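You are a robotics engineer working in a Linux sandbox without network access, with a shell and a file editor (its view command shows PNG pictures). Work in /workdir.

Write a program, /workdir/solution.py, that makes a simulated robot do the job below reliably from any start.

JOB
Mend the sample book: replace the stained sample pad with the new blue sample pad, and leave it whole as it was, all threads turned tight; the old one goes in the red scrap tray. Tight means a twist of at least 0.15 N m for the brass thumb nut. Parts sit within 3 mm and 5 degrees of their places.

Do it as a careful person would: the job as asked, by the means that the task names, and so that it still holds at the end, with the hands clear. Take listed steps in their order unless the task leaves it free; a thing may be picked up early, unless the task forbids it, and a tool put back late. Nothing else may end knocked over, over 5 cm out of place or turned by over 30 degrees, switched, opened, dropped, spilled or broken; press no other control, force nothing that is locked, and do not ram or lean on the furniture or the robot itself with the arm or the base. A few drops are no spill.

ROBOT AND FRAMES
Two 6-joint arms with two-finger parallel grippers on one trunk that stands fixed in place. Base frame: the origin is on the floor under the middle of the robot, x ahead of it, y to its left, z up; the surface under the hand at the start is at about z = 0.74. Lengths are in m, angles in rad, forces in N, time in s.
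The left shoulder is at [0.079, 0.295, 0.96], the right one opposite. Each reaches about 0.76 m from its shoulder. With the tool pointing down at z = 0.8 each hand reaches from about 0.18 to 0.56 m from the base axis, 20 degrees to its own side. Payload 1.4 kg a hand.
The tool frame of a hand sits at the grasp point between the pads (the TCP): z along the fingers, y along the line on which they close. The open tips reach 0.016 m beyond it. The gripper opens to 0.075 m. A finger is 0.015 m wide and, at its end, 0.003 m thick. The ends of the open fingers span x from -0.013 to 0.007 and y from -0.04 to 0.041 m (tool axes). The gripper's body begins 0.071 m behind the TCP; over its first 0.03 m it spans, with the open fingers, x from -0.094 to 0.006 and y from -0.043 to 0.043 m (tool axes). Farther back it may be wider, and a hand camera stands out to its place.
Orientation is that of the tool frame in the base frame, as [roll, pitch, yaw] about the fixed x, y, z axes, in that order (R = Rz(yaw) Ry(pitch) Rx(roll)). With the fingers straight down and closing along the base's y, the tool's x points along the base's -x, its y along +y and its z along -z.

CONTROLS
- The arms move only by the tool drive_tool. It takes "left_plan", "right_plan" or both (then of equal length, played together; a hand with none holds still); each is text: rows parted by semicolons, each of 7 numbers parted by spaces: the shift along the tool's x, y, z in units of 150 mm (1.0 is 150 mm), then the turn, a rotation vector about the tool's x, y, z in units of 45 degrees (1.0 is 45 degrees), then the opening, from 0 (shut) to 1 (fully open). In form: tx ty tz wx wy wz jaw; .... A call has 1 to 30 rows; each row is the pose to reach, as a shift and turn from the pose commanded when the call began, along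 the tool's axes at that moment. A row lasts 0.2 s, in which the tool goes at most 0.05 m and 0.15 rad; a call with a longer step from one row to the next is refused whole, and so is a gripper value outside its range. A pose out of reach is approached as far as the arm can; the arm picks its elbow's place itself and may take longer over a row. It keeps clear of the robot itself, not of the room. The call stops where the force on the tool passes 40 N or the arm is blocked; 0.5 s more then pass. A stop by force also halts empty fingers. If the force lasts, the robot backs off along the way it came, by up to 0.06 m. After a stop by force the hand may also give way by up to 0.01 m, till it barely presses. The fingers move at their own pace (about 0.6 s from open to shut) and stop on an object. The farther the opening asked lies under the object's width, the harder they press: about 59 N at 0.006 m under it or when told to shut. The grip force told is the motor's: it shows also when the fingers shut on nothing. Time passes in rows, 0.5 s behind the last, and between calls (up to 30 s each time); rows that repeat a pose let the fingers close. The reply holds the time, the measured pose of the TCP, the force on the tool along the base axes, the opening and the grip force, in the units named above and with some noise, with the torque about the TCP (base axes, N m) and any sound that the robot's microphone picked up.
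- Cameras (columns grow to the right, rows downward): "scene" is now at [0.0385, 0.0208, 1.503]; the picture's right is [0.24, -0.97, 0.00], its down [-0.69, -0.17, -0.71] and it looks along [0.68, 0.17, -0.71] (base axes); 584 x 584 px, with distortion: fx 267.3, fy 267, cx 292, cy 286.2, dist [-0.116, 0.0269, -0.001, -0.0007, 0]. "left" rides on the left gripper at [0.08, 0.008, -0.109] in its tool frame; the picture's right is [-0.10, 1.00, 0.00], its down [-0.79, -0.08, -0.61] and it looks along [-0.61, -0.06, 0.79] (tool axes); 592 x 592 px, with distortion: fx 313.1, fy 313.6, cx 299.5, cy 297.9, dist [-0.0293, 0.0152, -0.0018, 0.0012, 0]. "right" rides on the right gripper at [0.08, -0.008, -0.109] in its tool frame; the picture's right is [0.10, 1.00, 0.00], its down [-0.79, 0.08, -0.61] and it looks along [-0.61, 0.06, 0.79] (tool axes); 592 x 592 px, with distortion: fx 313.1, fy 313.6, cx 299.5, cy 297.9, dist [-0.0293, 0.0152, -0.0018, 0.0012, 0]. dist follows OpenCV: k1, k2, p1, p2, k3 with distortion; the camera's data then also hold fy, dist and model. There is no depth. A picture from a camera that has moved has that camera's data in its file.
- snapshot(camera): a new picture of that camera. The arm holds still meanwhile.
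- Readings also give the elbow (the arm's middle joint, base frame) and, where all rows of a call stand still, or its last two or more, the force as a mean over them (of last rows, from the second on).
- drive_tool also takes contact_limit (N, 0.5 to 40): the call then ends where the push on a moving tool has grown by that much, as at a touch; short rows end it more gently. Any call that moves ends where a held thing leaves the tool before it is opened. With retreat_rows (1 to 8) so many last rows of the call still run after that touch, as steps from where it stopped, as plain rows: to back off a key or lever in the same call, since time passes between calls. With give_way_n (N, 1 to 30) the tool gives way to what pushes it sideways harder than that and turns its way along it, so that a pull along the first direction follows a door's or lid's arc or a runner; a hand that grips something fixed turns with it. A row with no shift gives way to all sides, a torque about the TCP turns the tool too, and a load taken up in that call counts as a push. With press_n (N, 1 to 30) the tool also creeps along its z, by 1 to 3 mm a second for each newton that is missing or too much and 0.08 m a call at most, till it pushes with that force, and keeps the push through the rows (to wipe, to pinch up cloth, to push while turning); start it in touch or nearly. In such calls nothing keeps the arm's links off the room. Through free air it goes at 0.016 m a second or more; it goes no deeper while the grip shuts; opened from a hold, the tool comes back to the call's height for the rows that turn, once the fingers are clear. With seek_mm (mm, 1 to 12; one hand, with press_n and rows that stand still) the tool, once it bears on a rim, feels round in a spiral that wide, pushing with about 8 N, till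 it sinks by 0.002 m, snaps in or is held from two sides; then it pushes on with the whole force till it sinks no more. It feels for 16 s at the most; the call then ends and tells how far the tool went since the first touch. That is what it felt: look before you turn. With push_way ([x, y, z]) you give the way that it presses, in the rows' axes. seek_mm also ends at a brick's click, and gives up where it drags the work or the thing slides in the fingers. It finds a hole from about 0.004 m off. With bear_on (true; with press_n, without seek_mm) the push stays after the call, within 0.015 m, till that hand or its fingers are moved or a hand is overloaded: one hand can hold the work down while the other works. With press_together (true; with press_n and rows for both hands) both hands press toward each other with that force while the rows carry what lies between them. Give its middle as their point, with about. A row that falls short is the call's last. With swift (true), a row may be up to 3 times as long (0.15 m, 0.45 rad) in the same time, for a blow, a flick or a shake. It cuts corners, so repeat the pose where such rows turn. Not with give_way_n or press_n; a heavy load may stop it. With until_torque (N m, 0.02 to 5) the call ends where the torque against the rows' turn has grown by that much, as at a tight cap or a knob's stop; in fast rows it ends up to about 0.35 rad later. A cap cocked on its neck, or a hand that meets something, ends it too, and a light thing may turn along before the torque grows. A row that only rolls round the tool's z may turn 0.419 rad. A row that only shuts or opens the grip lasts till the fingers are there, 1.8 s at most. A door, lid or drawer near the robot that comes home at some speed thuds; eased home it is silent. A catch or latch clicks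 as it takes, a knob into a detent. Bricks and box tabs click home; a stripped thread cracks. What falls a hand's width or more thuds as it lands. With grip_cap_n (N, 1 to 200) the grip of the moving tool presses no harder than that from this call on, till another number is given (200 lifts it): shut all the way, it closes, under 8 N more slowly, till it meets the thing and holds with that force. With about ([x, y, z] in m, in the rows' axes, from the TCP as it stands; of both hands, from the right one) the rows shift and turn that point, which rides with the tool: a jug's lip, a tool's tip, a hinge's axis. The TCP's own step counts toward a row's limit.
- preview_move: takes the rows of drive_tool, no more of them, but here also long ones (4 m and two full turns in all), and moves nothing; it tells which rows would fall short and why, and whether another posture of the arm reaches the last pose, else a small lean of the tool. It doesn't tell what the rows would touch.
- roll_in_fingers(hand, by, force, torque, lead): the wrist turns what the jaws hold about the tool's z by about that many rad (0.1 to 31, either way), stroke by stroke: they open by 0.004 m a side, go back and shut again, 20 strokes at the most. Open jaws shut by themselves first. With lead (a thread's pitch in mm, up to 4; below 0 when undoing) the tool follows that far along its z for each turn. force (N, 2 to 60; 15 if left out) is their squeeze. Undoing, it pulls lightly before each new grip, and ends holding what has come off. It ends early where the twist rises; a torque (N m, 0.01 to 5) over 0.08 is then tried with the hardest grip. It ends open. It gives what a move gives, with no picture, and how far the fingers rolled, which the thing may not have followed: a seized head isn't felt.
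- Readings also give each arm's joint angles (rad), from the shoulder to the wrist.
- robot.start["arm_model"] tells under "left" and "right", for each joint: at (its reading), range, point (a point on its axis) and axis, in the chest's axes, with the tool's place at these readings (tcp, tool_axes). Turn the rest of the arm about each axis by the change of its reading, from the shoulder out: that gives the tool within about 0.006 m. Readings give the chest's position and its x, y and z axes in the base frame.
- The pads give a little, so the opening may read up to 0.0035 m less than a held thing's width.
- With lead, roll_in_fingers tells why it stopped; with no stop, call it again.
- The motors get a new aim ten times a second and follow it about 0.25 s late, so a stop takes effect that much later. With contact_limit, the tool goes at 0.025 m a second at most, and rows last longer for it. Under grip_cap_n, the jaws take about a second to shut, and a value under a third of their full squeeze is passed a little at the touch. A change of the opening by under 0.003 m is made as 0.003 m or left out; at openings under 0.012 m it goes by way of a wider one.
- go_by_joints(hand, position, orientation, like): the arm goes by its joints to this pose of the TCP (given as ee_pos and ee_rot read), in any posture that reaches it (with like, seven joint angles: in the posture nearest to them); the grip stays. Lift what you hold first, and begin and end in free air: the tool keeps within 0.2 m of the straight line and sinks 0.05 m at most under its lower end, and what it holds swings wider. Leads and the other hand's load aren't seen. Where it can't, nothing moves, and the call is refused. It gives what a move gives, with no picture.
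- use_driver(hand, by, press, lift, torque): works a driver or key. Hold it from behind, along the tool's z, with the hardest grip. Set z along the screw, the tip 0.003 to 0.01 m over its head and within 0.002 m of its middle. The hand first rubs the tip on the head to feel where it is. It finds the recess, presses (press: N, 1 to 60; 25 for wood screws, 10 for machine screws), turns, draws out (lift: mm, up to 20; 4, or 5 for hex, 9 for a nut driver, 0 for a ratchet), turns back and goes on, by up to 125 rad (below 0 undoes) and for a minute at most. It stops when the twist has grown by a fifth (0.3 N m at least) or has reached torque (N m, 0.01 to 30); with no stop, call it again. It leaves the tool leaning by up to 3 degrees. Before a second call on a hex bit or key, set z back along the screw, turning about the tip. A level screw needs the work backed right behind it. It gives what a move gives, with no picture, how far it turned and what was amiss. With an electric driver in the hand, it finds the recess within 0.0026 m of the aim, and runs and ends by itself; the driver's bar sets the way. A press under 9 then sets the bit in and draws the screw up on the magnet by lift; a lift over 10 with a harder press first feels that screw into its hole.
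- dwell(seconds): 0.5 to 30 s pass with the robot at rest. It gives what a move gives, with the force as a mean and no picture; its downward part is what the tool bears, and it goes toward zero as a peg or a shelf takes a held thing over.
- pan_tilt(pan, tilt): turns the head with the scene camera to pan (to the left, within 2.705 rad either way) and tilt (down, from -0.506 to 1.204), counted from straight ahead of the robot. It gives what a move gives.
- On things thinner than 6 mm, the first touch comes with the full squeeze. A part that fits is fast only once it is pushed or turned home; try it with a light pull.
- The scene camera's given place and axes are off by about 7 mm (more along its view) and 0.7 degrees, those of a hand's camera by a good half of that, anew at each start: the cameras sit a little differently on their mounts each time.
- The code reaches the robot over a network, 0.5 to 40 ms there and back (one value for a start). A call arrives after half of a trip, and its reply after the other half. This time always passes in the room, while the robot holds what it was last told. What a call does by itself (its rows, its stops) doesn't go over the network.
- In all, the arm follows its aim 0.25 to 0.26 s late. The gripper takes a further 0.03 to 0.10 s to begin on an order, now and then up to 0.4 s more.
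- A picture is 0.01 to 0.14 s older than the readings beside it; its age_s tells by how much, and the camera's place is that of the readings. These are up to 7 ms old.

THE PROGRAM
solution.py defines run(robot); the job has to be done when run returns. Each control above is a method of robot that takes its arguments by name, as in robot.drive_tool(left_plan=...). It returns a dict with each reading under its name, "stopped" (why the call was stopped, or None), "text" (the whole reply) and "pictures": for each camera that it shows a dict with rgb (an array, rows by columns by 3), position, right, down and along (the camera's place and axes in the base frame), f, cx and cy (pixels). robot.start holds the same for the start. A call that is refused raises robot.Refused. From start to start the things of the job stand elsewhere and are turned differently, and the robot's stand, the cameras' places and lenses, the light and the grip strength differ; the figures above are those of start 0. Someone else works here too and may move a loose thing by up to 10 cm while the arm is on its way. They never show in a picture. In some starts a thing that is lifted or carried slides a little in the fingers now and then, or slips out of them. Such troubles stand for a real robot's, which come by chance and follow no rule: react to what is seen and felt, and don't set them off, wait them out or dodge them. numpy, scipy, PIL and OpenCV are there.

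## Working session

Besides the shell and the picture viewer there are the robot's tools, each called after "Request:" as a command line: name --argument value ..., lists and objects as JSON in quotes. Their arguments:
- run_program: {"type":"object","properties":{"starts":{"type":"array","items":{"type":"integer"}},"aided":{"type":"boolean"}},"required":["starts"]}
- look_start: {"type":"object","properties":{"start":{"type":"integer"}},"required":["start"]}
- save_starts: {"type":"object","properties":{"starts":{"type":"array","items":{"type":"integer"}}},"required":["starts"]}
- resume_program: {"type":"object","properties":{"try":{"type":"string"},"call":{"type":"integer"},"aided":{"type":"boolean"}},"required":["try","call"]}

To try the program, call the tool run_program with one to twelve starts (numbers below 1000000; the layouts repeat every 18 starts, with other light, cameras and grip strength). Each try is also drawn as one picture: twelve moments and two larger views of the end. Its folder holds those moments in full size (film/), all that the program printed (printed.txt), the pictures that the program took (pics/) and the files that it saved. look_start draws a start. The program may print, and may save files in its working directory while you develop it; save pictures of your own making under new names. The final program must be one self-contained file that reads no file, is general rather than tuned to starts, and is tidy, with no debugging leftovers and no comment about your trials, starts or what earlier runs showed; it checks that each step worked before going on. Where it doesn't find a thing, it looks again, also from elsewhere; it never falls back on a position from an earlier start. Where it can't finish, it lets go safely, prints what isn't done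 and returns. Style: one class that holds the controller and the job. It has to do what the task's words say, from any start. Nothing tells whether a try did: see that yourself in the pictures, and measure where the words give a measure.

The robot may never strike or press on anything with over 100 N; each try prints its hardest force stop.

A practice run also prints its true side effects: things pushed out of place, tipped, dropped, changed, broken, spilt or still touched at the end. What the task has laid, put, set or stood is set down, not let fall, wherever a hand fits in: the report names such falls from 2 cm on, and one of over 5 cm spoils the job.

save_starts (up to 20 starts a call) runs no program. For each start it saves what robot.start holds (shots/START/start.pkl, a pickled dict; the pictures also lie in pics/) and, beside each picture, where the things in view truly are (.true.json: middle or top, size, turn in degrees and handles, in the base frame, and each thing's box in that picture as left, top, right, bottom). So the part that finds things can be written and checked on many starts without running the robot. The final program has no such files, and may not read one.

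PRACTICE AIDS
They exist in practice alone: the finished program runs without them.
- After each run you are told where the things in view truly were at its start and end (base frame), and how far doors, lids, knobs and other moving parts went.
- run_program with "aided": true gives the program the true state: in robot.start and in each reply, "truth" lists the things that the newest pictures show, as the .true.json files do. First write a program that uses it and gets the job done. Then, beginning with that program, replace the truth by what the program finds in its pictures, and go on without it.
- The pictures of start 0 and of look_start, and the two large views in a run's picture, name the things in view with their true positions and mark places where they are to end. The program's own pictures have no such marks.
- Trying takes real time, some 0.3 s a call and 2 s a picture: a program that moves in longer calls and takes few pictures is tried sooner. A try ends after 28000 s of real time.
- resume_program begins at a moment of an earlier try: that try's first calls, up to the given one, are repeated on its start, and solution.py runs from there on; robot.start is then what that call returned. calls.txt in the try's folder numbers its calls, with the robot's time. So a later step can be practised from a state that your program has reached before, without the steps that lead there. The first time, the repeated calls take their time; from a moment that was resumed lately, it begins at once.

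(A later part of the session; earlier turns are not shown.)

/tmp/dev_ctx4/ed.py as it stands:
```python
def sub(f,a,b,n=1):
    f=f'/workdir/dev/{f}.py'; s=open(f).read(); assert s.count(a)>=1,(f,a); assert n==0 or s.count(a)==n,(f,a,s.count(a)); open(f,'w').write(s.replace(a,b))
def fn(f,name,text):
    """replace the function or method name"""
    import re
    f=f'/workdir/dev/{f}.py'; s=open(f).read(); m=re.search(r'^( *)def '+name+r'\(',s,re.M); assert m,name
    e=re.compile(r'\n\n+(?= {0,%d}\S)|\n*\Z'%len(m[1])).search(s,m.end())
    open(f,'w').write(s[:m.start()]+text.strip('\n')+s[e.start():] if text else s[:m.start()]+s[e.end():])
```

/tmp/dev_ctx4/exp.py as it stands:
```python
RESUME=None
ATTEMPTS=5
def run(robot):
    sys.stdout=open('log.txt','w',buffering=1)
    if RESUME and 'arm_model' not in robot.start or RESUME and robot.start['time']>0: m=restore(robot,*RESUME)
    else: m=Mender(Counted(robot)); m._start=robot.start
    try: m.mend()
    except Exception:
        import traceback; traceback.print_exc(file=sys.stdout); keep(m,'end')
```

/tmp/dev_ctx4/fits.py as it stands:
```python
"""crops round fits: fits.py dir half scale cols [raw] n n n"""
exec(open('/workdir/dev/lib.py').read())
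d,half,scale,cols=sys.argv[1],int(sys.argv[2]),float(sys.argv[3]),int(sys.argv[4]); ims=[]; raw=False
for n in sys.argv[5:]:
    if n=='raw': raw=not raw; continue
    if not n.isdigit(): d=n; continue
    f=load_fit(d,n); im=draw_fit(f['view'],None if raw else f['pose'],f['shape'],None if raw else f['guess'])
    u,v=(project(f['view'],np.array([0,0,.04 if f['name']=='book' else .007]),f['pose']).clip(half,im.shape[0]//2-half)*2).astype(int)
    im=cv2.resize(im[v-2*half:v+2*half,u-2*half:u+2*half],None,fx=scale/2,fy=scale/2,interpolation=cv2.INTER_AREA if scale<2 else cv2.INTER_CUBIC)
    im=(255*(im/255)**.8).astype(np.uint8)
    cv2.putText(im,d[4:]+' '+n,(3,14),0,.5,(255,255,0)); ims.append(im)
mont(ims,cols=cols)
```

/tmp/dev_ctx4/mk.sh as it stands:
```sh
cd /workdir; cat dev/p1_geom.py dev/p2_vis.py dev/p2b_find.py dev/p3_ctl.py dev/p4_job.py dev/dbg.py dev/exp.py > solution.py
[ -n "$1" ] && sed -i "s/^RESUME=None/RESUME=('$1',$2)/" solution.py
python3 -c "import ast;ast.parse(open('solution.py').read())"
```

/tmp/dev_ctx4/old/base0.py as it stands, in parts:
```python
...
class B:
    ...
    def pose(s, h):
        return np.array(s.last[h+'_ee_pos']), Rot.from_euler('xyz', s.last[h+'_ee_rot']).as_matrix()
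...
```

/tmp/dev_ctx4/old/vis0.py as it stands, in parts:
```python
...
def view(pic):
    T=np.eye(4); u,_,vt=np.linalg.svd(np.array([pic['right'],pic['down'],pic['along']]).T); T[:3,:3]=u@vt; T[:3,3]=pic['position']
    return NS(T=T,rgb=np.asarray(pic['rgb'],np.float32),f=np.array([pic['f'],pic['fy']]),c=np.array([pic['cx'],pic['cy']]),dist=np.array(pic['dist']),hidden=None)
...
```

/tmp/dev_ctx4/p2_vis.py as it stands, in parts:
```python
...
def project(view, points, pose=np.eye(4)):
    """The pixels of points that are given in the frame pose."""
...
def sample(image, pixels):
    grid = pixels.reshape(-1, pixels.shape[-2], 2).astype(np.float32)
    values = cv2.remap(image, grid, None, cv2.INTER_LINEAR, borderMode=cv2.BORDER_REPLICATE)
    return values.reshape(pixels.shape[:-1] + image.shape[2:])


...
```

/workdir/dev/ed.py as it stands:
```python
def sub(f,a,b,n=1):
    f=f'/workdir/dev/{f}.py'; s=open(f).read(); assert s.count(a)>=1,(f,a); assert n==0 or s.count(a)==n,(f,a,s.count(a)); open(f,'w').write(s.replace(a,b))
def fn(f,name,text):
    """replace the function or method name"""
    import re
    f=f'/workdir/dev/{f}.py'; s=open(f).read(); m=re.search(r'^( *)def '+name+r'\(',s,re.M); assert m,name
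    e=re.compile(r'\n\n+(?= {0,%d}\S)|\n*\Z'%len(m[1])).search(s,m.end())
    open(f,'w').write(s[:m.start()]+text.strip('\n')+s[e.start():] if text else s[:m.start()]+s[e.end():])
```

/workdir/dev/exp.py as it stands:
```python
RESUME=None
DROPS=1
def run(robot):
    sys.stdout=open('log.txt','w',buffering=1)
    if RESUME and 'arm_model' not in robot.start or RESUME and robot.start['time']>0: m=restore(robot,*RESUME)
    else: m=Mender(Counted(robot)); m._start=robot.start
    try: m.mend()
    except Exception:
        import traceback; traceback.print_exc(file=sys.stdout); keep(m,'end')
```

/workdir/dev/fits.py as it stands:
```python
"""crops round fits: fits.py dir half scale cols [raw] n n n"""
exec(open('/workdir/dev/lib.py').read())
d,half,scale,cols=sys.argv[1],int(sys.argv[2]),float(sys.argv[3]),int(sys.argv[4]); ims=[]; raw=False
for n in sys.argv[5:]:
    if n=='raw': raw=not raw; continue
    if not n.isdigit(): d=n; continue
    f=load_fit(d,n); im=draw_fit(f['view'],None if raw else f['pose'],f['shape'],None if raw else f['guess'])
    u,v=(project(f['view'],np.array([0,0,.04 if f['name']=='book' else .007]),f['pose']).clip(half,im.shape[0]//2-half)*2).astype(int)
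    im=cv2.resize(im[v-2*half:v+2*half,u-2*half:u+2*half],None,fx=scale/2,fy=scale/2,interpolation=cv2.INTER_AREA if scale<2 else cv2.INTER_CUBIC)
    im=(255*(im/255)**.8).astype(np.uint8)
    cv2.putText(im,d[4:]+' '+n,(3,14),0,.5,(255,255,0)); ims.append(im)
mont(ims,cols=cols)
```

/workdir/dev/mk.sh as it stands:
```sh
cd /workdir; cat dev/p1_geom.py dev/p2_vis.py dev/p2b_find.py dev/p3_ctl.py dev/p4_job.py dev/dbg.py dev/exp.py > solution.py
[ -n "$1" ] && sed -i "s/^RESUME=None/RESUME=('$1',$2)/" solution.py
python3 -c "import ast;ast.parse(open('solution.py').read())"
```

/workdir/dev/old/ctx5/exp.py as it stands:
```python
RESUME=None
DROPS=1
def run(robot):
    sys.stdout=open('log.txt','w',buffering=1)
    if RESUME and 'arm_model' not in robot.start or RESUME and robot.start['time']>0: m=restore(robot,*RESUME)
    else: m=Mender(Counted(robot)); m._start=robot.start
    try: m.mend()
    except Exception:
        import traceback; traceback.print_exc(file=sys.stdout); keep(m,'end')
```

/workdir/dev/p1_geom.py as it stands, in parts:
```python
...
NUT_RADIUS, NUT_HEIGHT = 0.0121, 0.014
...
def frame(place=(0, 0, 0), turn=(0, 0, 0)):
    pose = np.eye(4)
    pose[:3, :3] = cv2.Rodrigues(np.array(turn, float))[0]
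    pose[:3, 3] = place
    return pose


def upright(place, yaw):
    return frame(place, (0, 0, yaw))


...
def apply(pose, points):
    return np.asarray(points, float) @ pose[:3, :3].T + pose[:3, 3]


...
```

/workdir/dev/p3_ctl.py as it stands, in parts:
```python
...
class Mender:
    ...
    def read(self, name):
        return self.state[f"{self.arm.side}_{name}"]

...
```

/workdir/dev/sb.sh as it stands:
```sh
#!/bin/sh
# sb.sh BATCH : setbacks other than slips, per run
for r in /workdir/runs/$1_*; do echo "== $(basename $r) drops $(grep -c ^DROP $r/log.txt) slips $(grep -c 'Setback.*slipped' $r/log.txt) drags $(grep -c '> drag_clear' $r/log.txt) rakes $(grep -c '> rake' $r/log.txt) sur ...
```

View /tmp/a.png

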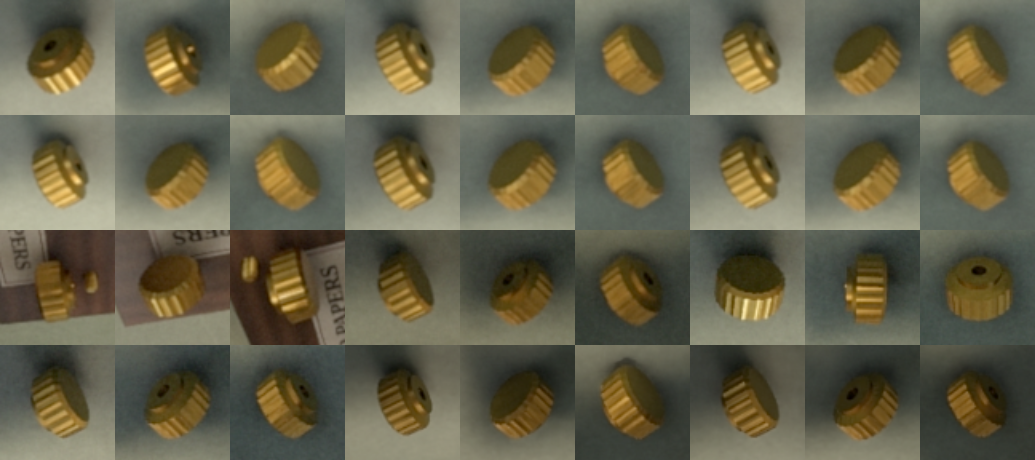

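```bash
cd /workdir; cat > /tmp/e1.py <<'E'
from ed import *
fn('p2b_find','shows_hole','''
def hole_in_top(view, pose):
    """How surely a picture shows a dark middle in the top face of a nut at pose; below 0 if it shows none."""
    x, y = np.mgrid[-8:8.1:0.5, -8:8.1:0.5] / 1000
    light = sample(view.rgb, project(view, np.stack([x, y, np.full_like(x, NUT_HEIGHT)], -1), pose)).mean(-1)
    closed = cv2.morphologyEx(light, cv2.MORPH_CLOSE, cv2.getStructuringElement(cv2.MORPH_ELLIPSE, (15, 15)))
    darkness = cv2.blur(1 - light / (closed + 1), (5, 5))[np.hypot(x, y) < 0.004].max()
    eye = (inv(pose) @ view.pose)[:3, 3]
    return (darkness - 0.4) * max(0, eye[2] / norm(eye)) ** 4
''')
fn('p2b_find','resting_nut','''
def resting_nut(pose, views):
    """A nut's pose with its y axis level and its hole toward -z; if it is anywhere near flat, then quite flat."""
    middle, (x, y, z) = apply(pose, (0, 0, NUT_HEIGHT / 2)), pose[:3, 2]
    tilt = np.arccos(z) if abs(z) < 0.78 else 0
    poses = [upright(middle, np.arctan2(y, x)) @ frame(turn=(0, tilt + flip, 0)) @ frame((0, 0, -NUT_HEIGHT / 2))
             for flip in (0, np.pi)]
    return min(poses, key=lambda pose: sum(hole_in_top(view, pose) for view in views))
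''')
E
cd dev; PYTHONPATH=. python3 /tmp/e1.py; cd ..; sh dev/mk.sh
for x in "92:go down on the posts:26" "93:get down to:9" "96:isn't where:9" "80:isn't where:9"; do IFS=: read s p k <<<"$x"; n=$(grep -n "$p" runs/031_start$s/log.txt | head -1 | cut -d: -f1); echo "== $s"; head -$((n+1)) runs/031_start$s/log.txt | grep -v "preview\|hole" | tail -$k | cut -c1-150 | sed 's/| sampl.*//' | awk '/rock/{printf "%s ",$2;next}1'; done
```

```text
== 92
    fit257 blue share 0.84 n 39 at [333.9 -40.5 745.1] 135.5 moved [-0.8 -1.2 -0.5] [-0.   0.6  0.4]
    fit258 blue share 0.85 n 39 at [333.6 -39.8 744.9] 135.5 moved [ 0.7 -0.3 -0.2] [-0.2 -0.1  0. ]
   shut t1229 [335.1 -40.8 761.7] e [-1.7 -2.2  2. ] -0.1 Fz 0.3 Tz 0.04 o 0.0552 53.1   blue  [332, -37, 746] 135 0 
    fit259 blue share 0.87 n 30 at [331.9 -37.7 753.8] 135.3 moved [-0.3 -0.1  0.1] [-0.   0.  -0.1]
    fit260 blue share 0.87 n 29 at [331.9 -37.7 753.8] 135.3 moved [-0.3 -0.1  0.1] [-0.   0.  -0.1]
    fit261 blue share 0.77 n 26 at [351.9 179.1 815. ] -112.1 moved [ 0.1 -0.   0.1] [-0.  -0.1 -0. ]
    fit262 blue share 0.77 n 26 at [351.9 179.1 815. ] -112.1 moved [ 0.1 -0.   0.1] [-0.  -0.1 -0. ]
    fit263 book share 0.77 n 15 at [366.6 152.7 740.2] -111.9 moved [-0.1  0.   0.2] [ 0.  -0.1 -0.1]
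28.5 28.0 27.9 28.3 27.9 28.9 28.8 28.1 29.1 28.5 28.0 28.6 28.4 28.7 27.9 28.4 Setback: the blue pad doesn't go down on the posts.
914 == 93
 > find first nut 408
    solid first nut 0.89 [411.3 244.4 800.3] -136 22
      solid2 truth [([411, 244, 799], 113.0, 0), ([349, 265, 747], 112.0, 0)]
 > pick first nut 414
    fit068 nut share 0.55 n 11 at [410.5 243.1 793.2] -16.1 moved [-0.5 -1.5 -0.1] [0. 0. 0.]
    fit069 nut share 0.54 n 11 at [409.9 242.3 793.1] -16.1 moved [-0.3 -0.9 -0.1] [-0.  0.  0.]
    fit070 nut share 0.54 n 11 at [409.7 242.1 793. ] -16.1 moved [-0.1 -0.2 -0.1] [0. 0. 0.]
Setback: the fingers didn't get down to the first nut.
SETBACK 437 ['mend:1807', 'work:1715', 'retrieve:1781', 'pick:1244', 'close_on:1233', 'reach_for:1225']
== 96
    fit228 book share 0.25 n 10 at [401.2  77.4 740.1] -54.4 moved [-1.5 -1.7  0.1] [0.  0.1 1.6]
    fit229 book share 0.51 n 31 at [383.4 181.4 740.4] -104.7 moved [-0.2 -0.2 -0. ] [0.2 0.1 0.1]
 > find cover 799
    fit230 cover share 0.77 n 51 at [437.3 402.  741.4] -90.0 moved [-0.   0.   1.4] [-0.2  0.8 -2. ]
    fit231 cover share 0.77 n 52 at [437.3 402.  741.4] -90.0 moved [0.  0.  0.2] [0.  0.3 0. ]
 > pick cover 801
    fit232 cover share 0.09 n 6 at [432.3 402.  741.4] -89.5 moved [-0.  -5.  -0.1] [0.1 0.  0.4]
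Setback: the cover isn't where it was.
SETBACK 803 ['mend:1807', 'work:1725', 'put_on:1482', 'pick_squarely:1370', 'pick:1244', 'close_on:1233', 'reach_for:1217', 'track:1007']
== 80
    fit293 cover share 0.38 n 27 at [377.3 236.1 788.2] 75.5 moved [-0.3  0.4 -0.5] [2.2 1.4 2.1]
    fit294 cover share 0.33 n 23 at [377.4 241.8 787. ] 74.3 moved [ 5.4  2.  -0.1] [-2.5  0.6  1.2]
    fit295 cover share 0.44 n 21 at [377.1 236.1 789.6] -107.3 moved [ 0.7 -0.7  0.7] [ 2.   2.1 -0.1]
    fit296 cover share 0.44 n 30 at [372.1 237.8 791.2] -105.7 moved [ 1.1 -6.1  1.7] [ 2.5 -1.8  1. ]
    fit297 cover share 0.51 n 36 at [373.1 246.4 795. ] -110.5 moved [-5.9 -8.3  7.8] [-1.3 -6.6 -4.1]
 > pick cover 888
    fit298 cover share 0.23 n 16 at [380.7 242.2 787.3] -109.7 moved [-2.1  9.3 -6.6] [0.2 0.2 0.8]
Setback: the cover isn't where it was.
SETBACK 891 ['mend:1807', 'work:1715', 'retrieve:1781', 'pick:1244', 'close_on:1233', 'reach_for:1217', 'track:1007']
```

```bash
cd /workdir; grep "calib " runs/031_start92/log.txt; n=$(grep -n "fit257" runs/031_start92/log.txt | cut -d: -f1); tail -n +$((n-22)) runs/031_start92/log.txt | grep -v "preview\|hole" | head -135 | grep "book\|rock\|open\|shut\|CHECK" | cut -c1-175 | sed 's/ Fz.*  //' | awk '/rock/{printf "%s ",$2;next}1'; python3 dev/fits.py 031_start92 290 .75 2 262 263
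```

```text
calib 6 [ 0.01 -0.64  1.33  0.71  0.87  0.03] [ 0.0086 -0.0025  0.0005 -0.0054 -0.0047  0.0034] 11.437910884874384
calib 6 [ 0.   -0.38  0.76  0.92  0.72 -0.12] [ 0.007  -0.0021  0.0015  0.0017  0.0014 -0.003 ] 8.209714115478391
calib 6 [-0.03  0.19  0.22 -1.92 -3.41  1.18] [-0.0071  0.0105  0.0051  0.0045  0.0112  0.0178] 7.0400254707027585
 > find book 876
    fit238 book share 0.52 n 31 at [366.6 152.5 740.9] -111.8 moved [-1.1 -0.   0.9] [-0.2  0.1  0.2]
    fit239 book share 0.16 n 8 at [398.5 251.3 740. ] -103.7 moved [0.1 0.3 0. ] [-0.  -0.   0.3]
    fit240 book share 0.55 n 33 at [366.5 152.7 741.3] -111.9 moved [-1.3 -0.2  0.6] [-0.2  0.1  0.3]
   shut t1229 [335.1 -40.8 761.7] e [-1.7 -2.2  2. ] -0.1[332, -37, 746] 135 0 | sampl [366, 154, 770] -112 0
    fit263 book share 0.77 n 15 at [366.6 152.7 740.2] -111.9 moved [-0.1  0.   0.2] [ 0.  -0.1 -0.1]
28.5 28.0 27.9 28.3 27.9 28.9 28.8 28.1 29.1 28.5 28.0 28.6 28.4 28.7 27.9 28.4 914    open t1329 [331.9 -44.  762.1] e [ 0.7 -0.9  1.4] 0.4[331, -38, 746] 135 0 | sampl [366, 153, 770] -112 0
   open t1331 [329.8 -41.1 792.5] e [-1.4  2.  -3.3] 0.3[331, -38, 746] 135 0 | sampl [366, 153, 770] -112 0
   open t1340 [292.8 359.3 939.7] e [ 0.5 -0.2 -0.3] -0.0brass [332, 353, 747] 45 0 | sampl [366, 153, 770] -112 0
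CHECKPOINT retrieve blue pad 928 t1341
CHECKPOINT put_on blue pad 938 t1359
 > find book 938
    fit270 book share 0.51 n 30 at [367.6 151.6 740.9] -111.8 moved [0.7 1.4 0.9] [-0.2  0.1  0.2]
    fit271 book share 0.26 n 10 at [386.9  49.6 740. ] 117.5 moved [-1.4 -4.1  0. ] [ 0.   0.  -2.5]
    fit272 book share 0.51 n 30 at [367.6 151.6 740.9] -111.9 moved [0.7 1.4 0.7] [-0.2  0.1  0.1]
   shut t1374 [332.8 -42.3 762.2] e [-0.7 -1.5  1.7] -0.1[331, -38, 746] 135 0 | sampl [366, 153, 770] -112 0
    fit294 book share 0.81 n 15 at [367.2 152.4 740. ] -111.9 moved [-0.6 -0.6  0. ] [ 0.  -0.  -0.1]
27.7 21.6 17.1 10.1 4.6 1.2    open t1418 [367.3 151.5 790.3] e [-1.5 -0.   1.6] 0.7[367, 153, 778] -112 0 | sampl [367, 153, 770] -112 0
 > find book 968
    fit295 book share 0.62 n 38 at [367.3 150.  740.8] -112.1 moved [-1.6 -0.5  0.8] [ 0.4  0.1 -0.1]
    fit296 book share 0.24 n 14 at [407.2 240.7 740. ] -114.9 moved [3.4 1.4 0. ] [ 0.1 -0.  -2.9]
    fit297 book share 0.62 n 39 at [367.3 150.1 740.8] -112.1 moved [2.1 0.9 0.8] [ 0.4  0.1 -0.2]
CHECKPOINT put_on cover 971 t1423
 > find book 971
    fit298 book share 0.59 n 37 at [366.8 150.3 740.7] -112.1 moved [ 0.  -0.6  0.7] [ 0.3  0.1 -0.1]
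    fit299 book share 0.25 n 10 at [385.1  49.5 740. ] 122.6 moved [ 2.  -3.2 -0. ] [0.  0.  2.6]
    fit300 book share 0.62 n 39 at [366.9 150.4 741. ] -112.0 moved [-0.1 -0.5  0.2] [0.1 0.1 0.1]
   shut t1437 [449.7 352.2 757.6] e [-0.2  1.6  2.2] 0.3front [450, 352, 744] -90 0 | sampl [367, 153, 770] -112 0
   open t1441 [448.1 352.3 769.4] e [-0.5 -0.3 -0.1] -0.1front [451, 352, 744] -90 0 | sampl [367, 153, 770] -112 0
   open t1450 [292.5 359.5 939.7] e [ 0.2  0.1 -0.3] -0.2brass [332, 353, 747] 45 0 | sampl [367, 153, 770] -112 0
CHECKPOINT retrieve cover 990 t1450
CHECKPOINT put_on cover 997 t1466
 > find book 997
    fit311 book share 0.54 n 34 at [367.5 149.9 740.7] -112.0 moved [-3.5 -0.8  0.7] [-0.1  0.  -0. ]
```

View /tmp/a.png

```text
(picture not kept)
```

```bash
cd /workdir; sed -i 's/^DROPS=1/DROPS=0/' dev/exp.py; sh dev/mk.sh; grep -n "^DROPS" solution.py
```

```text
1926:DROPS=0; _rng=np.random.default_rng(); _left={}
1947:DROPS=0
```

Request:
run_program --starts '[108,126,112,116,120,109,118,122,124,114,115,123]' --aided true

```text
start 108: the program ran to its end; ended at 1762 s after 1106 calls; force stops 0; side effects: none; picture: runs/032_start108/film.png
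truly, at the start (base frame, m): sample book middle [0.473, 0.164, 0.77], turned -143.0 degrees; red sample pad middle [0.473, 0.164, 0.754], turned -143.0 degrees; green sample pad middle [0.473, 0.164, 0.766], turned -143.0 degrees; blue sample pad middle [0.631, 0.443, 0.752], turned 113.0 degrees; front cover middle [0.473, 0.164, 0.788], turned -143.0 degrees; brass thumb nut middle [0.522, 0.182, 0.799], turned -143.0 degrees; brass thumb nut middle [0.443, 0.121, 0.799], turned -143.0 degrees; stained sample pad middle [0.473, 0.164, 0.778], turned -143.0 degrees; scrap tray top [0.559, -0.139, 0.744], turned -87.0 degrees; spare pad board middle [0.559, 0.379, 0.746], turned -76.0 degrees; red scrap tray middle [0.559, -0.139, 0.755], turned -87.0 degrees
truly, at the end (base frame, m): sample book middle [0.472, 0.163, 0.77], turned -142.0 degrees; red sample pad middle [0.472, 0.164, 0.754], turned -143.0 degrees; green sample pad middle [0.471, 0.164, 0.766], turned -142.0 degrees; blue sample pad middle [0.471, 0.163, 0.778], turned -143.0 degrees; front cover middle [0.472, 0.163, 0.788], turned -143.0 degrees; brass thumb nut middle [0.521, 0.181, 0.799], turned 9.0 degrees; brass thumb nut middle [0.442, 0.12, 0.799], turned -82.0 degrees; stained sample pad middle [0.559, -0.143, 0.75], turned -87.0 degrees; scrap tray top [0.559, -0.139, 0.744], turned -87.0 degrees; spare pad board middle [0.556, 0.377, 0.746], turned -74.0 degrees; red scrap tray middle [0.559, -0.139, 0.755], turned -87.0 degrees

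start 126: the program ran to its end; ended at 1603 s after 1111 calls; force stops 0; side effects: none; picture: runs/032_start126/film.png
truly, at the start (base frame, m): sample book middle [0.473, 0.164, 0.77], turned -143.0 degrees; red sample pad middle [0.473, 0.164, 0.754], turned -143.0 degrees; green sample pad middle [0.473, 0.164, 0.766], turned -143.0 degrees; blue sample pad middle [0.632, 0.442, 0.752], turned 113.0 degrees; front cover middle [0.473, 0.164, 0.788], turned -143.0 degrees; brass thumb nut middle [0.522, 0.182, 0.799], turned -143.0 degrees; brass thumb nut middle [0.443, 0.121, 0.799], turned -143.0 degrees; stained sample pad middle [0.473, 0.164, 0.778], turned -143.0 degrees; scrap tray top [0.559, -0.14, 0.744], turned -87.0 degrees; spare pad board middle [0.559, 0.378, 0.746], turned -76.0 degrees; red scrap tray middle [0.559, -0.14, 0.755], turned -87.0 degrees
truly, at the end (base frame, m): sample book middle [0.471, 0.164, 0.77], turned -142.0 degrees; red sample pad middle [0.471, 0.164, 0.754], turned -142.0 degrees; green sample pad middle [0.471, 0.164, 0.766], turned -142.0 degrees; blue sample pad middle [0.471, 0.164, 0.778], turned -142.0 degrees; front cover middle [0.471, 0.164, 0.788], turned -142.0 degrees; brass thumb nut middle [0.52, 0.182, 0.799], turned -42.0 degrees; brass thumb nut middle [0.441, 0.12, 0.799], turned -90.0 degrees; stained sample pad middle [0.562, -0.14, 0.75], turned -87.0 degrees; scrap tray top [0.559, -0.14, 0.744], turned -87.0 degrees; spare pad board middle [0.556, 0.377, 0.746], turned -75.0 degrees; red scrap tray middle [0.559, -0.14, 0.755], turned -87.0 degrees

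start 112: the program ran to its end; ended at 1846 s after 1235 calls; force stops 0; side effects: none; picture: runs/032_start112/film.png
truly, at the start (base frame, m): sample book middle [0.552, 0.236, 0.77], turned -146.0 degrees; red sample pad middle [0.552, 0.236, 0.754], turned -146.0 degrees; green sample pad middle [0.552, 0.236, 0.766], turned -146.0 degrees; blue sample pad middle [0.673, 0.596, 0.758], turned 151.0 degrees; front cover middle [0.552, 0.236, 0.788], turned -146.0 degrees; brass thumb nut middle [0.602, 0.251, 0.799], turned -146.0 degrees; brass thumb nut middle [0.52, 0.194, 0.799], turned -146.0 degrees; stained sample pad middle [0.552, 0.236, 0.778], turned -146.0 degrees; scrap tray top [0.631, 0.003, 0.744], turned -81.0 degrees; red scrap tray middle [0.631, 0.003, 0.755], turned -81.0 degrees
truly, at the end (base frame, m): sample book middle [0.551, 0.232, 0.77], turned -146.0 degrees; red sample pad middle [0.551, 0.232, 0.754], turned -147.0 degrees; green sample pad middle [0.551, 0.233, 0.766], turned -146.0 degrees; blue sample pad middle [0.551, 0.232, 0.778], turned -147.0 degrees; front cover middle [0.551, 0.232, 0.788], turned -146.0 degrees; brass thumb nut middle [0.602, 0.247, 0.799], turned -4.0 degrees; brass thumb nut middle [0.519, 0.191, 0.799], turned -58.0 degrees; stained sample pad middle [0.639, -0.026, 0.75], turned -126.0 degrees; scrap tray top [0.631, 0.003, 0.744], turned -81.0 degrees; spare pad board middle [0.634, 0.51, 0.746], turned -92.0 degrees

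start 116: the program ran to its end; ended at 1763 s after 1189 calls; force stops 0; side effects: none; picture: runs/032_start116/film.png
truly, at the start (base frame, m): sample book middle [0.512, 0.101, 0.77], turned -96.0 degrees; red sample pad middle [0.512, 0.101, 0.754], turned -96.0 degrees; green sample pad middle [0.512, 0.101, 0.766], turned -96.0 degrees; blue sample pad middle [0.657, 0.252, 0.758], turned -91.0 degrees; front cover middle [0.512, 0.101, 0.788], turned -96.0 degrees; brass thumb nut middle [0.533, 0.149, 0.799], turned -96.0 degrees; brass thumb nut middle [0.522, 0.05, 0.799], turned -96.0 degrees; stained sample pad middle [0.512, 0.101, 0.778], turned -96.0 degrees; scrap tray top [0.591, -0.194, 0.744], turned -62.0 degrees; red scrap tray middle [0.591, -0.194, 0.755], turned -62.0 degrees
truly, at the end (base frame, m): sample book middle [0.508, 0.101, 0.77], turned -96.0 degrees; red sample pad middle [0.508, 0.101, 0.754], turned -96.0 degrees; green sample pad middle [0.508, 0.1, 0.766], turned -96.0 degrees; blue sample pad middle [0.508, 0.1, 0.778], turned -96.0 degrees; front cover middle [0.509, 0.1, 0.788], turned -96.0 degrees; brass thumb nut middle [0.529, 0.149, 0.799], turned 62.0 degrees; brass thumb nut middle [0.519, 0.049, 0.799], turned 4.0 degrees; stained sample pad middle [0.57, -0.21, 0.75], turned 118.0 degrees; scrap tray top [0.591, -0.194, 0.744], turned -62.0 degrees; red scrap tray middle [0.591, -0.194, 0.755], turned -62.0 degrees; spare pad board middle [0.642, 0.236, 0.746], turned -90.0 degrees

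start 120: the program ran to its end; ended at 1735 s after 1174 calls; force stops 0; side effects: none; picture: runs/032_start120/film.png
truly, at the start (base frame, m): sample book middle [0.505, 0.163, 0.77], turned -74.0 degrees; red sample pad middle [0.505, 0.163, 0.754], turned -74.0 degrees; green sample pad middle [0.505, 0.163, 0.766], turned -74.0 degrees; blue sample pad middle [0.598, 0.358, 0.758], turned -93.0 degrees; front cover middle [0.505, 0.163, 0.788], turned -74.0 degrees; brass thumb nut middle [0.506, 0.216, 0.799], turned -74.0 degrees; brass thumb nut middle [0.535, 0.12, 0.799], turned -74.0 degrees; stained sample pad middle [0.505, 0.163, 0.778], turned -74.0 degrees; scrap tray top [0.556, -0.128, 0.744], turned -93.0 degrees; red scrap tray middle [0.556, -0.128, 0.755], turned -93.0 degrees; spare pad board middle [0.547, 0.381, 0.746], turned -82.0 degrees
truly, at the end (base frame, m): sample book middle [0.503, 0.161, 0.77], turned -73.0 degrees; red sample pad middle [0.503, 0.161, 0.754], turned -74.0 degrees; green sample pad middle [0.503, 0.161, 0.766], turned -74.0 degrees; blue sample pad middle [0.503, 0.161, 0.778], turned -73.0 degrees; front cover middle [0.503, 0.161, 0.788], turned -74.0 degrees; brass thumb nut middle [0.504, 0.214, 0.799], turned 144.0 degrees; brass thumb nut middle [0.533, 0.118, 0.799], turned 23.0 degrees; stained sample pad middle [0.56, -0.13, 0.75], turned -92.0 degrees; scrap tray top [0.556, -0.128, 0.744], turned -93.0 degrees; spare pad board middle [0.547, 0.381, 0.746], turned -82.0 degrees; red scrap tray middle [0.556, -0.128, 0.755], turned -93.0 degrees

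start 109: the program ran to its end; ended at 1870 s after 1258 calls; force stops 0; side effects: none; picture: runs/032_start109/film.png
truly, at the start (base frame, m): sample book middle [0.544, 0.117, 0.77], turned -137.0 degrees; red sample pad middle [0.544, 0.117, 0.754], turned -137.0 degrees; green sample pad middle [0.544, 0.117, 0.766], turned -137.0 degrees; blue sample pad middle [0.603, 0.294, 0.758], turned -55.0 degrees; front cover middle [0.544, 0.117, 0.788], turned -137.0 degrees; brass thumb nut middle [0.591, 0.14, 0.799], turned -137.0 degrees; brass thumb nut middle [0.519, 0.071, 0.799], turned -137.0 degrees; stained sample pad middle [0.544, 0.117, 0.778], turned -137.0 degrees; scrap tray top [0.565, -0.107, 0.744], turned -81.0 degrees; red scrap tray middle [0.565, -0.107, 0.755], turned -81.0 degrees; spare pad board middle [0.597, 0.342, 0.746], turned -107.0 degrees
truly, at the end (base frame, m): sample book middle [0.543, 0.116, 0.77], turned -136.0 degrees; red sample pad middle [0.543, 0.116, 0.754], turned -136.0 degrees; green sample pad middle [0.543, 0.116, 0.766], turned -136.0 degrees; blue sample pad middle [0.543, 0.115, 0.778], turned -136.0 degrees; front cover middle [0.543, 0.115, 0.788], turned -136.0 degrees; brass thumb nut middle [0.59, 0.139, 0.799], turned 20.0 degrees; brass thumb nut middle [0.518, 0.069, 0.799], turned -34.0 degrees; stained sample pad middle [0.541, -0.128, 0.75], turned -81.0 degrees; scrap tray top [0.565, -0.107, 0.744], turned -81.0 degrees; spare pad board middle [0.596, 0.342, 0.746], turned -107.0 degrees; red scrap tray middle [0.565, -0.107, 0.755], turned -81.0 degrees

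start 118: the program ran to its end; ended at 1695 s after 1165 calls; force stops 0; side effects: none; picture: runs/032_start118/film.png
truly, at the start (base frame, m): sample book middle [0.421, 0.186, 0.77], turned -100.0 degrees; red sample pad middle [0.421, 0.186, 0.754], turned -100.0 degrees; green sample pad middle [0.421, 0.186, 0.766], turned -100.0 degrees; blue sample pad middle [0.588, 0.508, 0.758], turned -109.0 degrees; front cover middle [0.421, 0.186, 0.788], turned -100.0 degrees; brass thumb nut middle [0.446, 0.232, 0.799], turned -100.0 degrees; brass thumb nut middle [0.428, 0.134, 0.799], turned -100.0 degrees; stained sample pad middle [0.421, 0.186, 0.778], turned -100.0 degrees; scrap tray top [0.481, -0.068, 0.744], turned -100.0 degrees; red scrap tray middle [0.481, -0.068, 0.755], turned -100.0 degrees
truly, at the end (base frame, m): sample book middle [0.417, 0.186, 0.77], turned -101.0 degrees; red sample pad middle [0.418, 0.186, 0.754], turned -101.0 degrees; green sample pad middle [0.418, 0.186, 0.766], turned -100.0 degrees; blue sample pad middle [0.418, 0.186, 0.778], turned -101.0 degrees; front cover middle [0.418, 0.186, 0.788], turned -101.0 degrees; brass thumb nut middle [0.424, 0.134, 0.799], turned -132.0 degrees; brass thumb nut middle [0.443, 0.232, 0.799], turned 170.0 degrees; stained sample pad middle [0.483, -0.067, 0.75], turned -100.0 degrees; scrap tray top [0.481, -0.068, 0.744], turned -100.0 degrees; spare pad board middle [0.566, 0.511, 0.746], turned -92.0 degrees; red scrap tray middle [0.481, -0.068, 0.755], turned -100.0 degrees

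start 122: the program ran to its end; ended at 1795 s after 1326 calls; force stops 0; side effects: none; picture: runs/032_start122/film.png
truly, at the start (base frame, m): sample book middle [0.533, 0.109, 0.77], turned -67.0 degrees; red sample pad middle [0.533, 0.109, 0.754], turned -67.0 degrees; green sample pad middle [0.533, 0.109, 0.766], turned -67.0 degrees; blue sample pad middle [0.639, 0.277, 0.758], turned -135.0 degrees; front cover middle [0.533, 0.109, 0.788], turned -67.0 degrees; brass thumb nut middle [0.528, 0.161, 0.799], turned -67.0 degrees; brass thumb nut middle [0.567, 0.069, 0.799], turned -67.0 degrees; stained sample pad middle [0.533, 0.109, 0.778], turned -67.0 degrees; scrap tray top [0.602, -0.127, 0.744], turned -84.0 degrees; red scrap tray middle [0.602, -0.127, 0.755], turned -84.0 degrees
truly, at the end (base frame, m): sample book middle [0.534, 0.109, 0.77], turned -67.0 degrees; red sample pad middle [0.534, 0.11, 0.754], turned -67.0 degrees; green sample pad middle [0.534, 0.11, 0.766], turned -66.0 degrees; blue sample pad middle [0.534, 0.11, 0.778], turned -67.0 degrees; front cover middle [0.534, 0.11, 0.788], turned -67.0 degrees; brass thumb nut middle [0.529, 0.162, 0.799], turned 73.0 degrees; brass thumb nut middle [0.569, 0.07, 0.799], turned -112.0 degrees; stained sample pad middle [0.603, -0.156, 0.75], turned -128.0 degrees; scrap tray top [0.602, -0.127, 0.744], turned -84.0 degrees; spare pad board middle [0.61, 0.372, 0.746], turned -79.0 degrees; red scrap tray middle [0.602, -0.127, 0.755], turned -84.0 degrees

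start 124: the program ran to its end; ended at 1670 s after 1181 calls; force stops 0; side effects: none; picture: runs/032_start124/film.png
truly, at the start (base frame, m): sample book middle [0.511, 0.114, 0.77], turned -79.0 degrees; red sample pad middle [0.511, 0.114, 0.754], turned -79.0 degrees; green sample pad middle [0.511, 0.114, 0.766], turned -79.0 degrees; blue sample pad middle [0.67, 0.317, 0.758], turned 41.0 degrees; front cover middle [0.511, 0.114, 0.788], turned -79.0 degrees; brass thumb nut middle [0.517, 0.167, 0.799], turned -79.0 degrees; brass thumb nut middle [0.536, 0.068, 0.799], turned -79.0 degrees; stained sample pad middle [0.511, 0.114, 0.778], turned -79.0 degrees; scrap tray top [0.612, -0.145, 0.744], turned -72.0 degrees; red scrap tray middle [0.612, -0.145, 0.755], turned -72.0 degrees
truly, at the end (base frame, m): sample book middle [0.508, 0.111, 0.77], turned -79.0 degrees; red sample pad middle [0.508, 0.111, 0.754], turned -79.0 degrees; green sample pad middle [0.508, 0.111, 0.766], turned -79.0 degrees; blue sample pad middle [0.508, 0.111, 0.778], turned -79.0 degrees; front cover middle [0.508, 0.111, 0.788], turned -79.0 degrees; brass thumb nut middle [0.514, 0.163, 0.799], turned 79.0 degrees; brass thumb nut middle [0.533, 0.065, 0.799], turned 33.0 degrees; stained sample pad middle [0.618, -0.158, 0.75], turned -41.0 degrees; scrap tray top [0.612, -0.145, 0.744], turned -72.0 degrees; spare pad board middle [0.635, 0.351, 0.746], turned -96.0 degrees; red scrap tray middle [0.612, -0.145, 0.755], turned -72.0 degrees

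start 114: the program ran to its end; ended at 1689 s after 1114 calls; force stops 0; side effects: none; picture: runs/032_start114/film.png
truly, at the start (base frame, m): sample book middle [0.528, 0.142, 0.77], turned -105.0 degrees; red sample pad middle [0.528, 0.142, 0.754], turned -105.0 degrees; green sample pad middle [0.528, 0.142, 0.766], turned -105.0 degrees; blue sample pad middle [0.645, 0.435, 0.758], turned -6.0 degrees; front cover middle [0.528, 0.142, 0.788], turned -105.0 degrees; brass thumb nut middle [0.557, 0.185, 0.799], turned -105.0 degrees; brass thumb nut middle [0.53, 0.089, 0.799], turned -105.0 degrees; stained sample pad middle [0.528, 0.142, 0.778], turned -105.0 degrees; scrap tray top [0.638, -0.092, 0.744], turned -93.0 degrees; spare pad board middle [0.597, 0.353, 0.746], turned -105.0 degrees; red scrap tray middle [0.638, -0.092, 0.755], turned -93.0 degrees
truly, at the end (base frame, m): sample book middle [0.525, 0.141, 0.77], turned -105.0 degrees; red sample pad middle [0.524, 0.141, 0.754], turned -105.0 degrees; green sample pad middle [0.524, 0.141, 0.766], turned -105.0 degrees; blue sample pad middle [0.525, 0.141, 0.778], turned -105.0 degrees; front cover middle [0.525, 0.141, 0.788], turned -106.0 degrees; brass thumb nut middle [0.553, 0.185, 0.799], turned 39.0 degrees; brass thumb nut middle [0.527, 0.089, 0.799], turned -10.0 degrees; stained sample pad middle [0.638, -0.106, 0.75], turned -138.0 degrees; scrap tray top [0.638, -0.092, 0.744], turned -93.0 degrees; spare pad board middle [0.598, 0.353, 0.746], turned -105.0 degrees

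start 115: the program ran to its end; ended at 1604 s after 1104 calls; force stops 0; side effects: none; picture: runs/032_start115/film.png
truly, at the start (base frame, m): sample book middle [0.495, 0.141, 0.77], turned -82.0 degrees; red sample pad middle [0.495, 0.141, 0.754], turned -82.0 degrees; green sample pad middle [0.495, 0.141, 0.766], turned -82.0 degrees; blue sample pad middle [0.545, 0.324, 0.758], turned 98.0 degrees; front cover middle [0.495, 0.141, 0.788], turned -82.0 degrees; brass thumb nut middle [0.504, 0.193, 0.799], turned -82.0 degrees; brass thumb nut middle [0.518, 0.094, 0.799], turned -82.0 degrees; stained sample pad middle [0.495, 0.141, 0.778], turned -82.0 degrees; scrap tray top [0.534, -0.18, 0.744], turned -115.0 degrees; red scrap tray middle [0.534, -0.18, 0.755], turned -115.0 degrees; spare pad board middle [0.53, 0.372, 0.746], turned -76.0 degrees
truly, at the end (base frame, m): sample book middle [0.492, 0.139, 0.77], turned -83.0 degrees; red sample pad middle [0.492, 0.139, 0.754], turned -82.0 degrees; green sample pad middle [0.492, 0.139, 0.766], turned -82.0 degrees; blue sample pad middle [0.492, 0.139, 0.778], turned -83.0 degrees; front cover middle [0.493, 0.14, 0.788], turned -83.0 degrees; brass thumb nut middle [0.502, 0.191, 0.799], turned 68.0 degrees; brass thumb nut middle [0.515, 0.092, 0.799], turned 28.0 degrees; stained sample pad middle [0.537, -0.18, 0.75], turned 65.0 degrees; scrap tray top [0.534, -0.18, 0.744], turned -115.0 degrees; spare pad board middle [0.531, 0.372, 0.746], turned -76.0 degrees; red scrap tray middle [0.534, -0.18, 0.755], turned -115.0 degrees

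start 123: the program ran to its end; ended at 1544 s after 1060 calls; force stops 0; side effects: none; picture: runs/032_start123/film.png
truly, at the start (base frame, m): sample book middle [0.47, 0.135, 0.77], turned -36.0 degrees; red sample pad middle [0.47, 0.135, 0.754], turned -36.0 degrees; green sample pad middle [0.47, 0.135, 0.766], turned -36.0 degrees; blue sample pad middle [0.561, 0.314, 0.758], turned 143.0 degrees; front cover middle [0.47, 0.135, 0.788], turned -36.0 degrees; brass thumb nut middle [0.44, 0.178, 0.799], turned -36.0 degrees; brass thumb nut middle [0.52, 0.118, 0.799], turned -36.0 degrees; stained sample pad middle [0.47, 0.135, 0.778], turned -36.0 degrees; scrap tray top [0.506, -0.126, 0.744], turned -64.0 degrees; red scrap tray middle [0.506, -0.126, 0.755], turned -64.0 degrees; spare pad board middle [0.542, 0.362, 0.746], turned -67.0 degrees
truly, at the end (base frame, m): sample book middle [0.467, 0.132, 0.77], turned -38.0 degrees; red sample pad middle [0.467, 0.132, 0.754], turned -37.0 degrees; green sample pad middle [0.467, 0.132, 0.766], turned -37.0 degrees; blue sample pad middle [0.468, 0.132, 0.778], turned -38.0 degrees; front cover middle [0.467, 0.132, 0.788], turned -37.0 degrees; brass thumb nut middle [0.437, 0.175, 0.799], turned 120.0 degrees; brass thumb nut middle [0.516, 0.114, 0.799], turned 59.0 degrees; stained sample pad middle [0.508, -0.128, 0.75], turned 116.0 degrees; scrap tray top [0.506, -0.126, 0.744], turned -64.0 degrees; spare pad board middle [0.542, 0.363, 0.746], turned -67.0 degrees; red scrap tray middle [0.506, -0.126, 0.755], turned -64.0 degrees
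```

```bash
cd /workdir; sh dev/sb.sh 032; cat runs/032_start108/printed.txt | cut -c1-300 | head; cat > /tmp/tw.py <<'E'
import re,glob,sys
for r in sorted(glob.glob(f'/workdir/runs/{sys.argv[1]}_*')):
    L=open(r+'/log.txt').read(); out=[]
    for seg in L.split('CHECKPOINT ')[1:]:
        if seg.startswith('tighten') or seg.startswith('unscrew'):
            w=[(float(a),float(b)) for a,b in re.findall(r'wrench (\S+) (\S+) idle',seg)]
            if w: out.append(f"{seg[0]}{seg[8]}:{w[-1][0]:.1f}/{max(x[1] for x in w):.2f}/{seg.count('   shut')}")
    print(r[-3:],' '.join(out))
E
python3 /tmp/tw.py 032; grep -h "!!" runs/032_*/log.txt | sed 's/!! [0-9]* //' | cut -c1-150 | sort | uniq -c | sort -rn | head
```

```text
== 032_start108 drops 0 slips 0 drags 0 rakes 2 surveys 2 The sample book is mended.
      1 the blue pad doesn't go down on the posts.
== 032_start109 drops 0 slips 0 drags 0 rakes 0 surveys 2 The sample book is mended.
      1 the blue pad doesn't go down on the posts.
== 032_start112 drops 0 slips 0 drags 0 rakes 1 surveys 2 The sample book is mended.
== 032_start114 drops 0 slips 0 drags 0 rakes 0 surveys 2 The sample book is mended.
== 032_start115 drops 0 slips 0 drags 0 rakes 0 surveys 2 The sample book is mended.
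== 032_start116 drops 0 slips 1 drags 0 rakes 2 surveys 2 The sample book is mended.
== 032_start118 drops 0 slips 1 drags 0 rakes 0 surveys 2 The sample book is mended.
== 032_start120 drops 0 slips 2 drags 0 rakes 1 surveys 2 The sample book is mended.
== 032_start122 drops 0 slips 1 drags 0 rakes 0 surveys 2 The sample book is mended.
== 032_start123 drops 0 slips 0 drags 0 rakes 0 surveys 2 The sample book is mended.
== 032_start124 drops 0 slips 0 drags 0 rakes 0 surveys 2 The sample book is mended.
== 032_start126 drops 0 slips 0 drags 0 rakes 2 surveys 2 The sample book is mended.
108 u1:-1.7/0.15/13 u0:-1.6/0.19/13 t1:38.1/0.33/2 t0:38.3/0.35/2 t1:38.2/0.39/1 t0:38.4/0.32/1
109 u1:-1.6/0.11/13 u0:-1.7/0.19/13 t1:38.3/0.33/2 t0:38.2/0.34/2 t1:38.4/0.37/1 t0:38.3/0.37/1
112 u1:-1.7/0.12/13 u0:-1.7/0.18/13 t1:37.9/0.34/2 t0:38.3/0.36/2 t1:38.2/0.37/1 t0:38.6/0.38/1
114 u1:-1.7/0.08/13 u0:-1.6/0.17/13 t1:38.3/0.37/2 t0:38.4/0.35/3 t1:38.6/0.34/1 t0:38.6/0.38/1
115 u1:-1.7/0.16/13 u0:-1.7/0.23/13 t1:38.2/0.35/2 t0:38.2/0.41/2 t1:38.3/0.39/1 t0:38.4/0.43/1
116 u1:-1.6/0.14/13 u0:-1.7/0.25/13 t1:38.3/0.35/2 t0:38.2/0.39/2 t1:38.6/0.41/1 t0:38.3/0.36/1
118 u1:-1.7/0.15/13 u0:-1.7/0.10/13 t1:37.9/0.33/2 t0:38.3/0.38/2 t1:38.2/0.33/1 t0:38.4/0.39/1
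120 u1:-1.6/0.14/13 u0:-1.7/0.16/13 t1:38.4/0.32/3 t0:38.1/0.33/2 t1:38.6/0.33/1 t0:38.3/0.42/1
122 u1:-1.6/0.16/13 u0:-1.6/0.20/13 t1:38.3/0.35/3 t0:38.6/0.37/3 t1:38.4/0.37/1 t0:38.8/0.34/1
123 u1:-1.6/0.14/13 u0:-1.6/0.17/13 t1:38.3/0.34/2 t0:38.2/0.38/2 t1:38.6/0.35/1 t0:38.3/0.36/1
124 u1:-1.7/0.12/13 u0:-1.7/0.16/13 t1:38.2/0.40/2 t0:38.2/0.37/2 t1:38.3/0.35/1 t0:38.3/0.38/1
126 u1:-1.7/0.09/13 u0:-1.7/0.16/13 t1:38.2/0.33/2 t0:38.6/0.36/3 t1:38.3/0.34/1 t0:38.8/0.35/1
      1    drive_tool stopped in row 9 (left hand): the held thing left the tool; the commanded pose is now the measured one []
      1    drive_tool stopped in row 8 (left hand): the held thing left the tool; the commanded pose is now the measured one []
      1    drive_tool stopped in row 7 (left hand): the held thing left the tool; the commanded pose is now the measured one []
      1    drive_tool stopped in row 4 (left hand): the held thing left the tool; the commanded pose is now the measured one []
      1    drive_tool stopped in row 15 (left hand): the held thing left the tool; the commanded pose is now the measured one []
```

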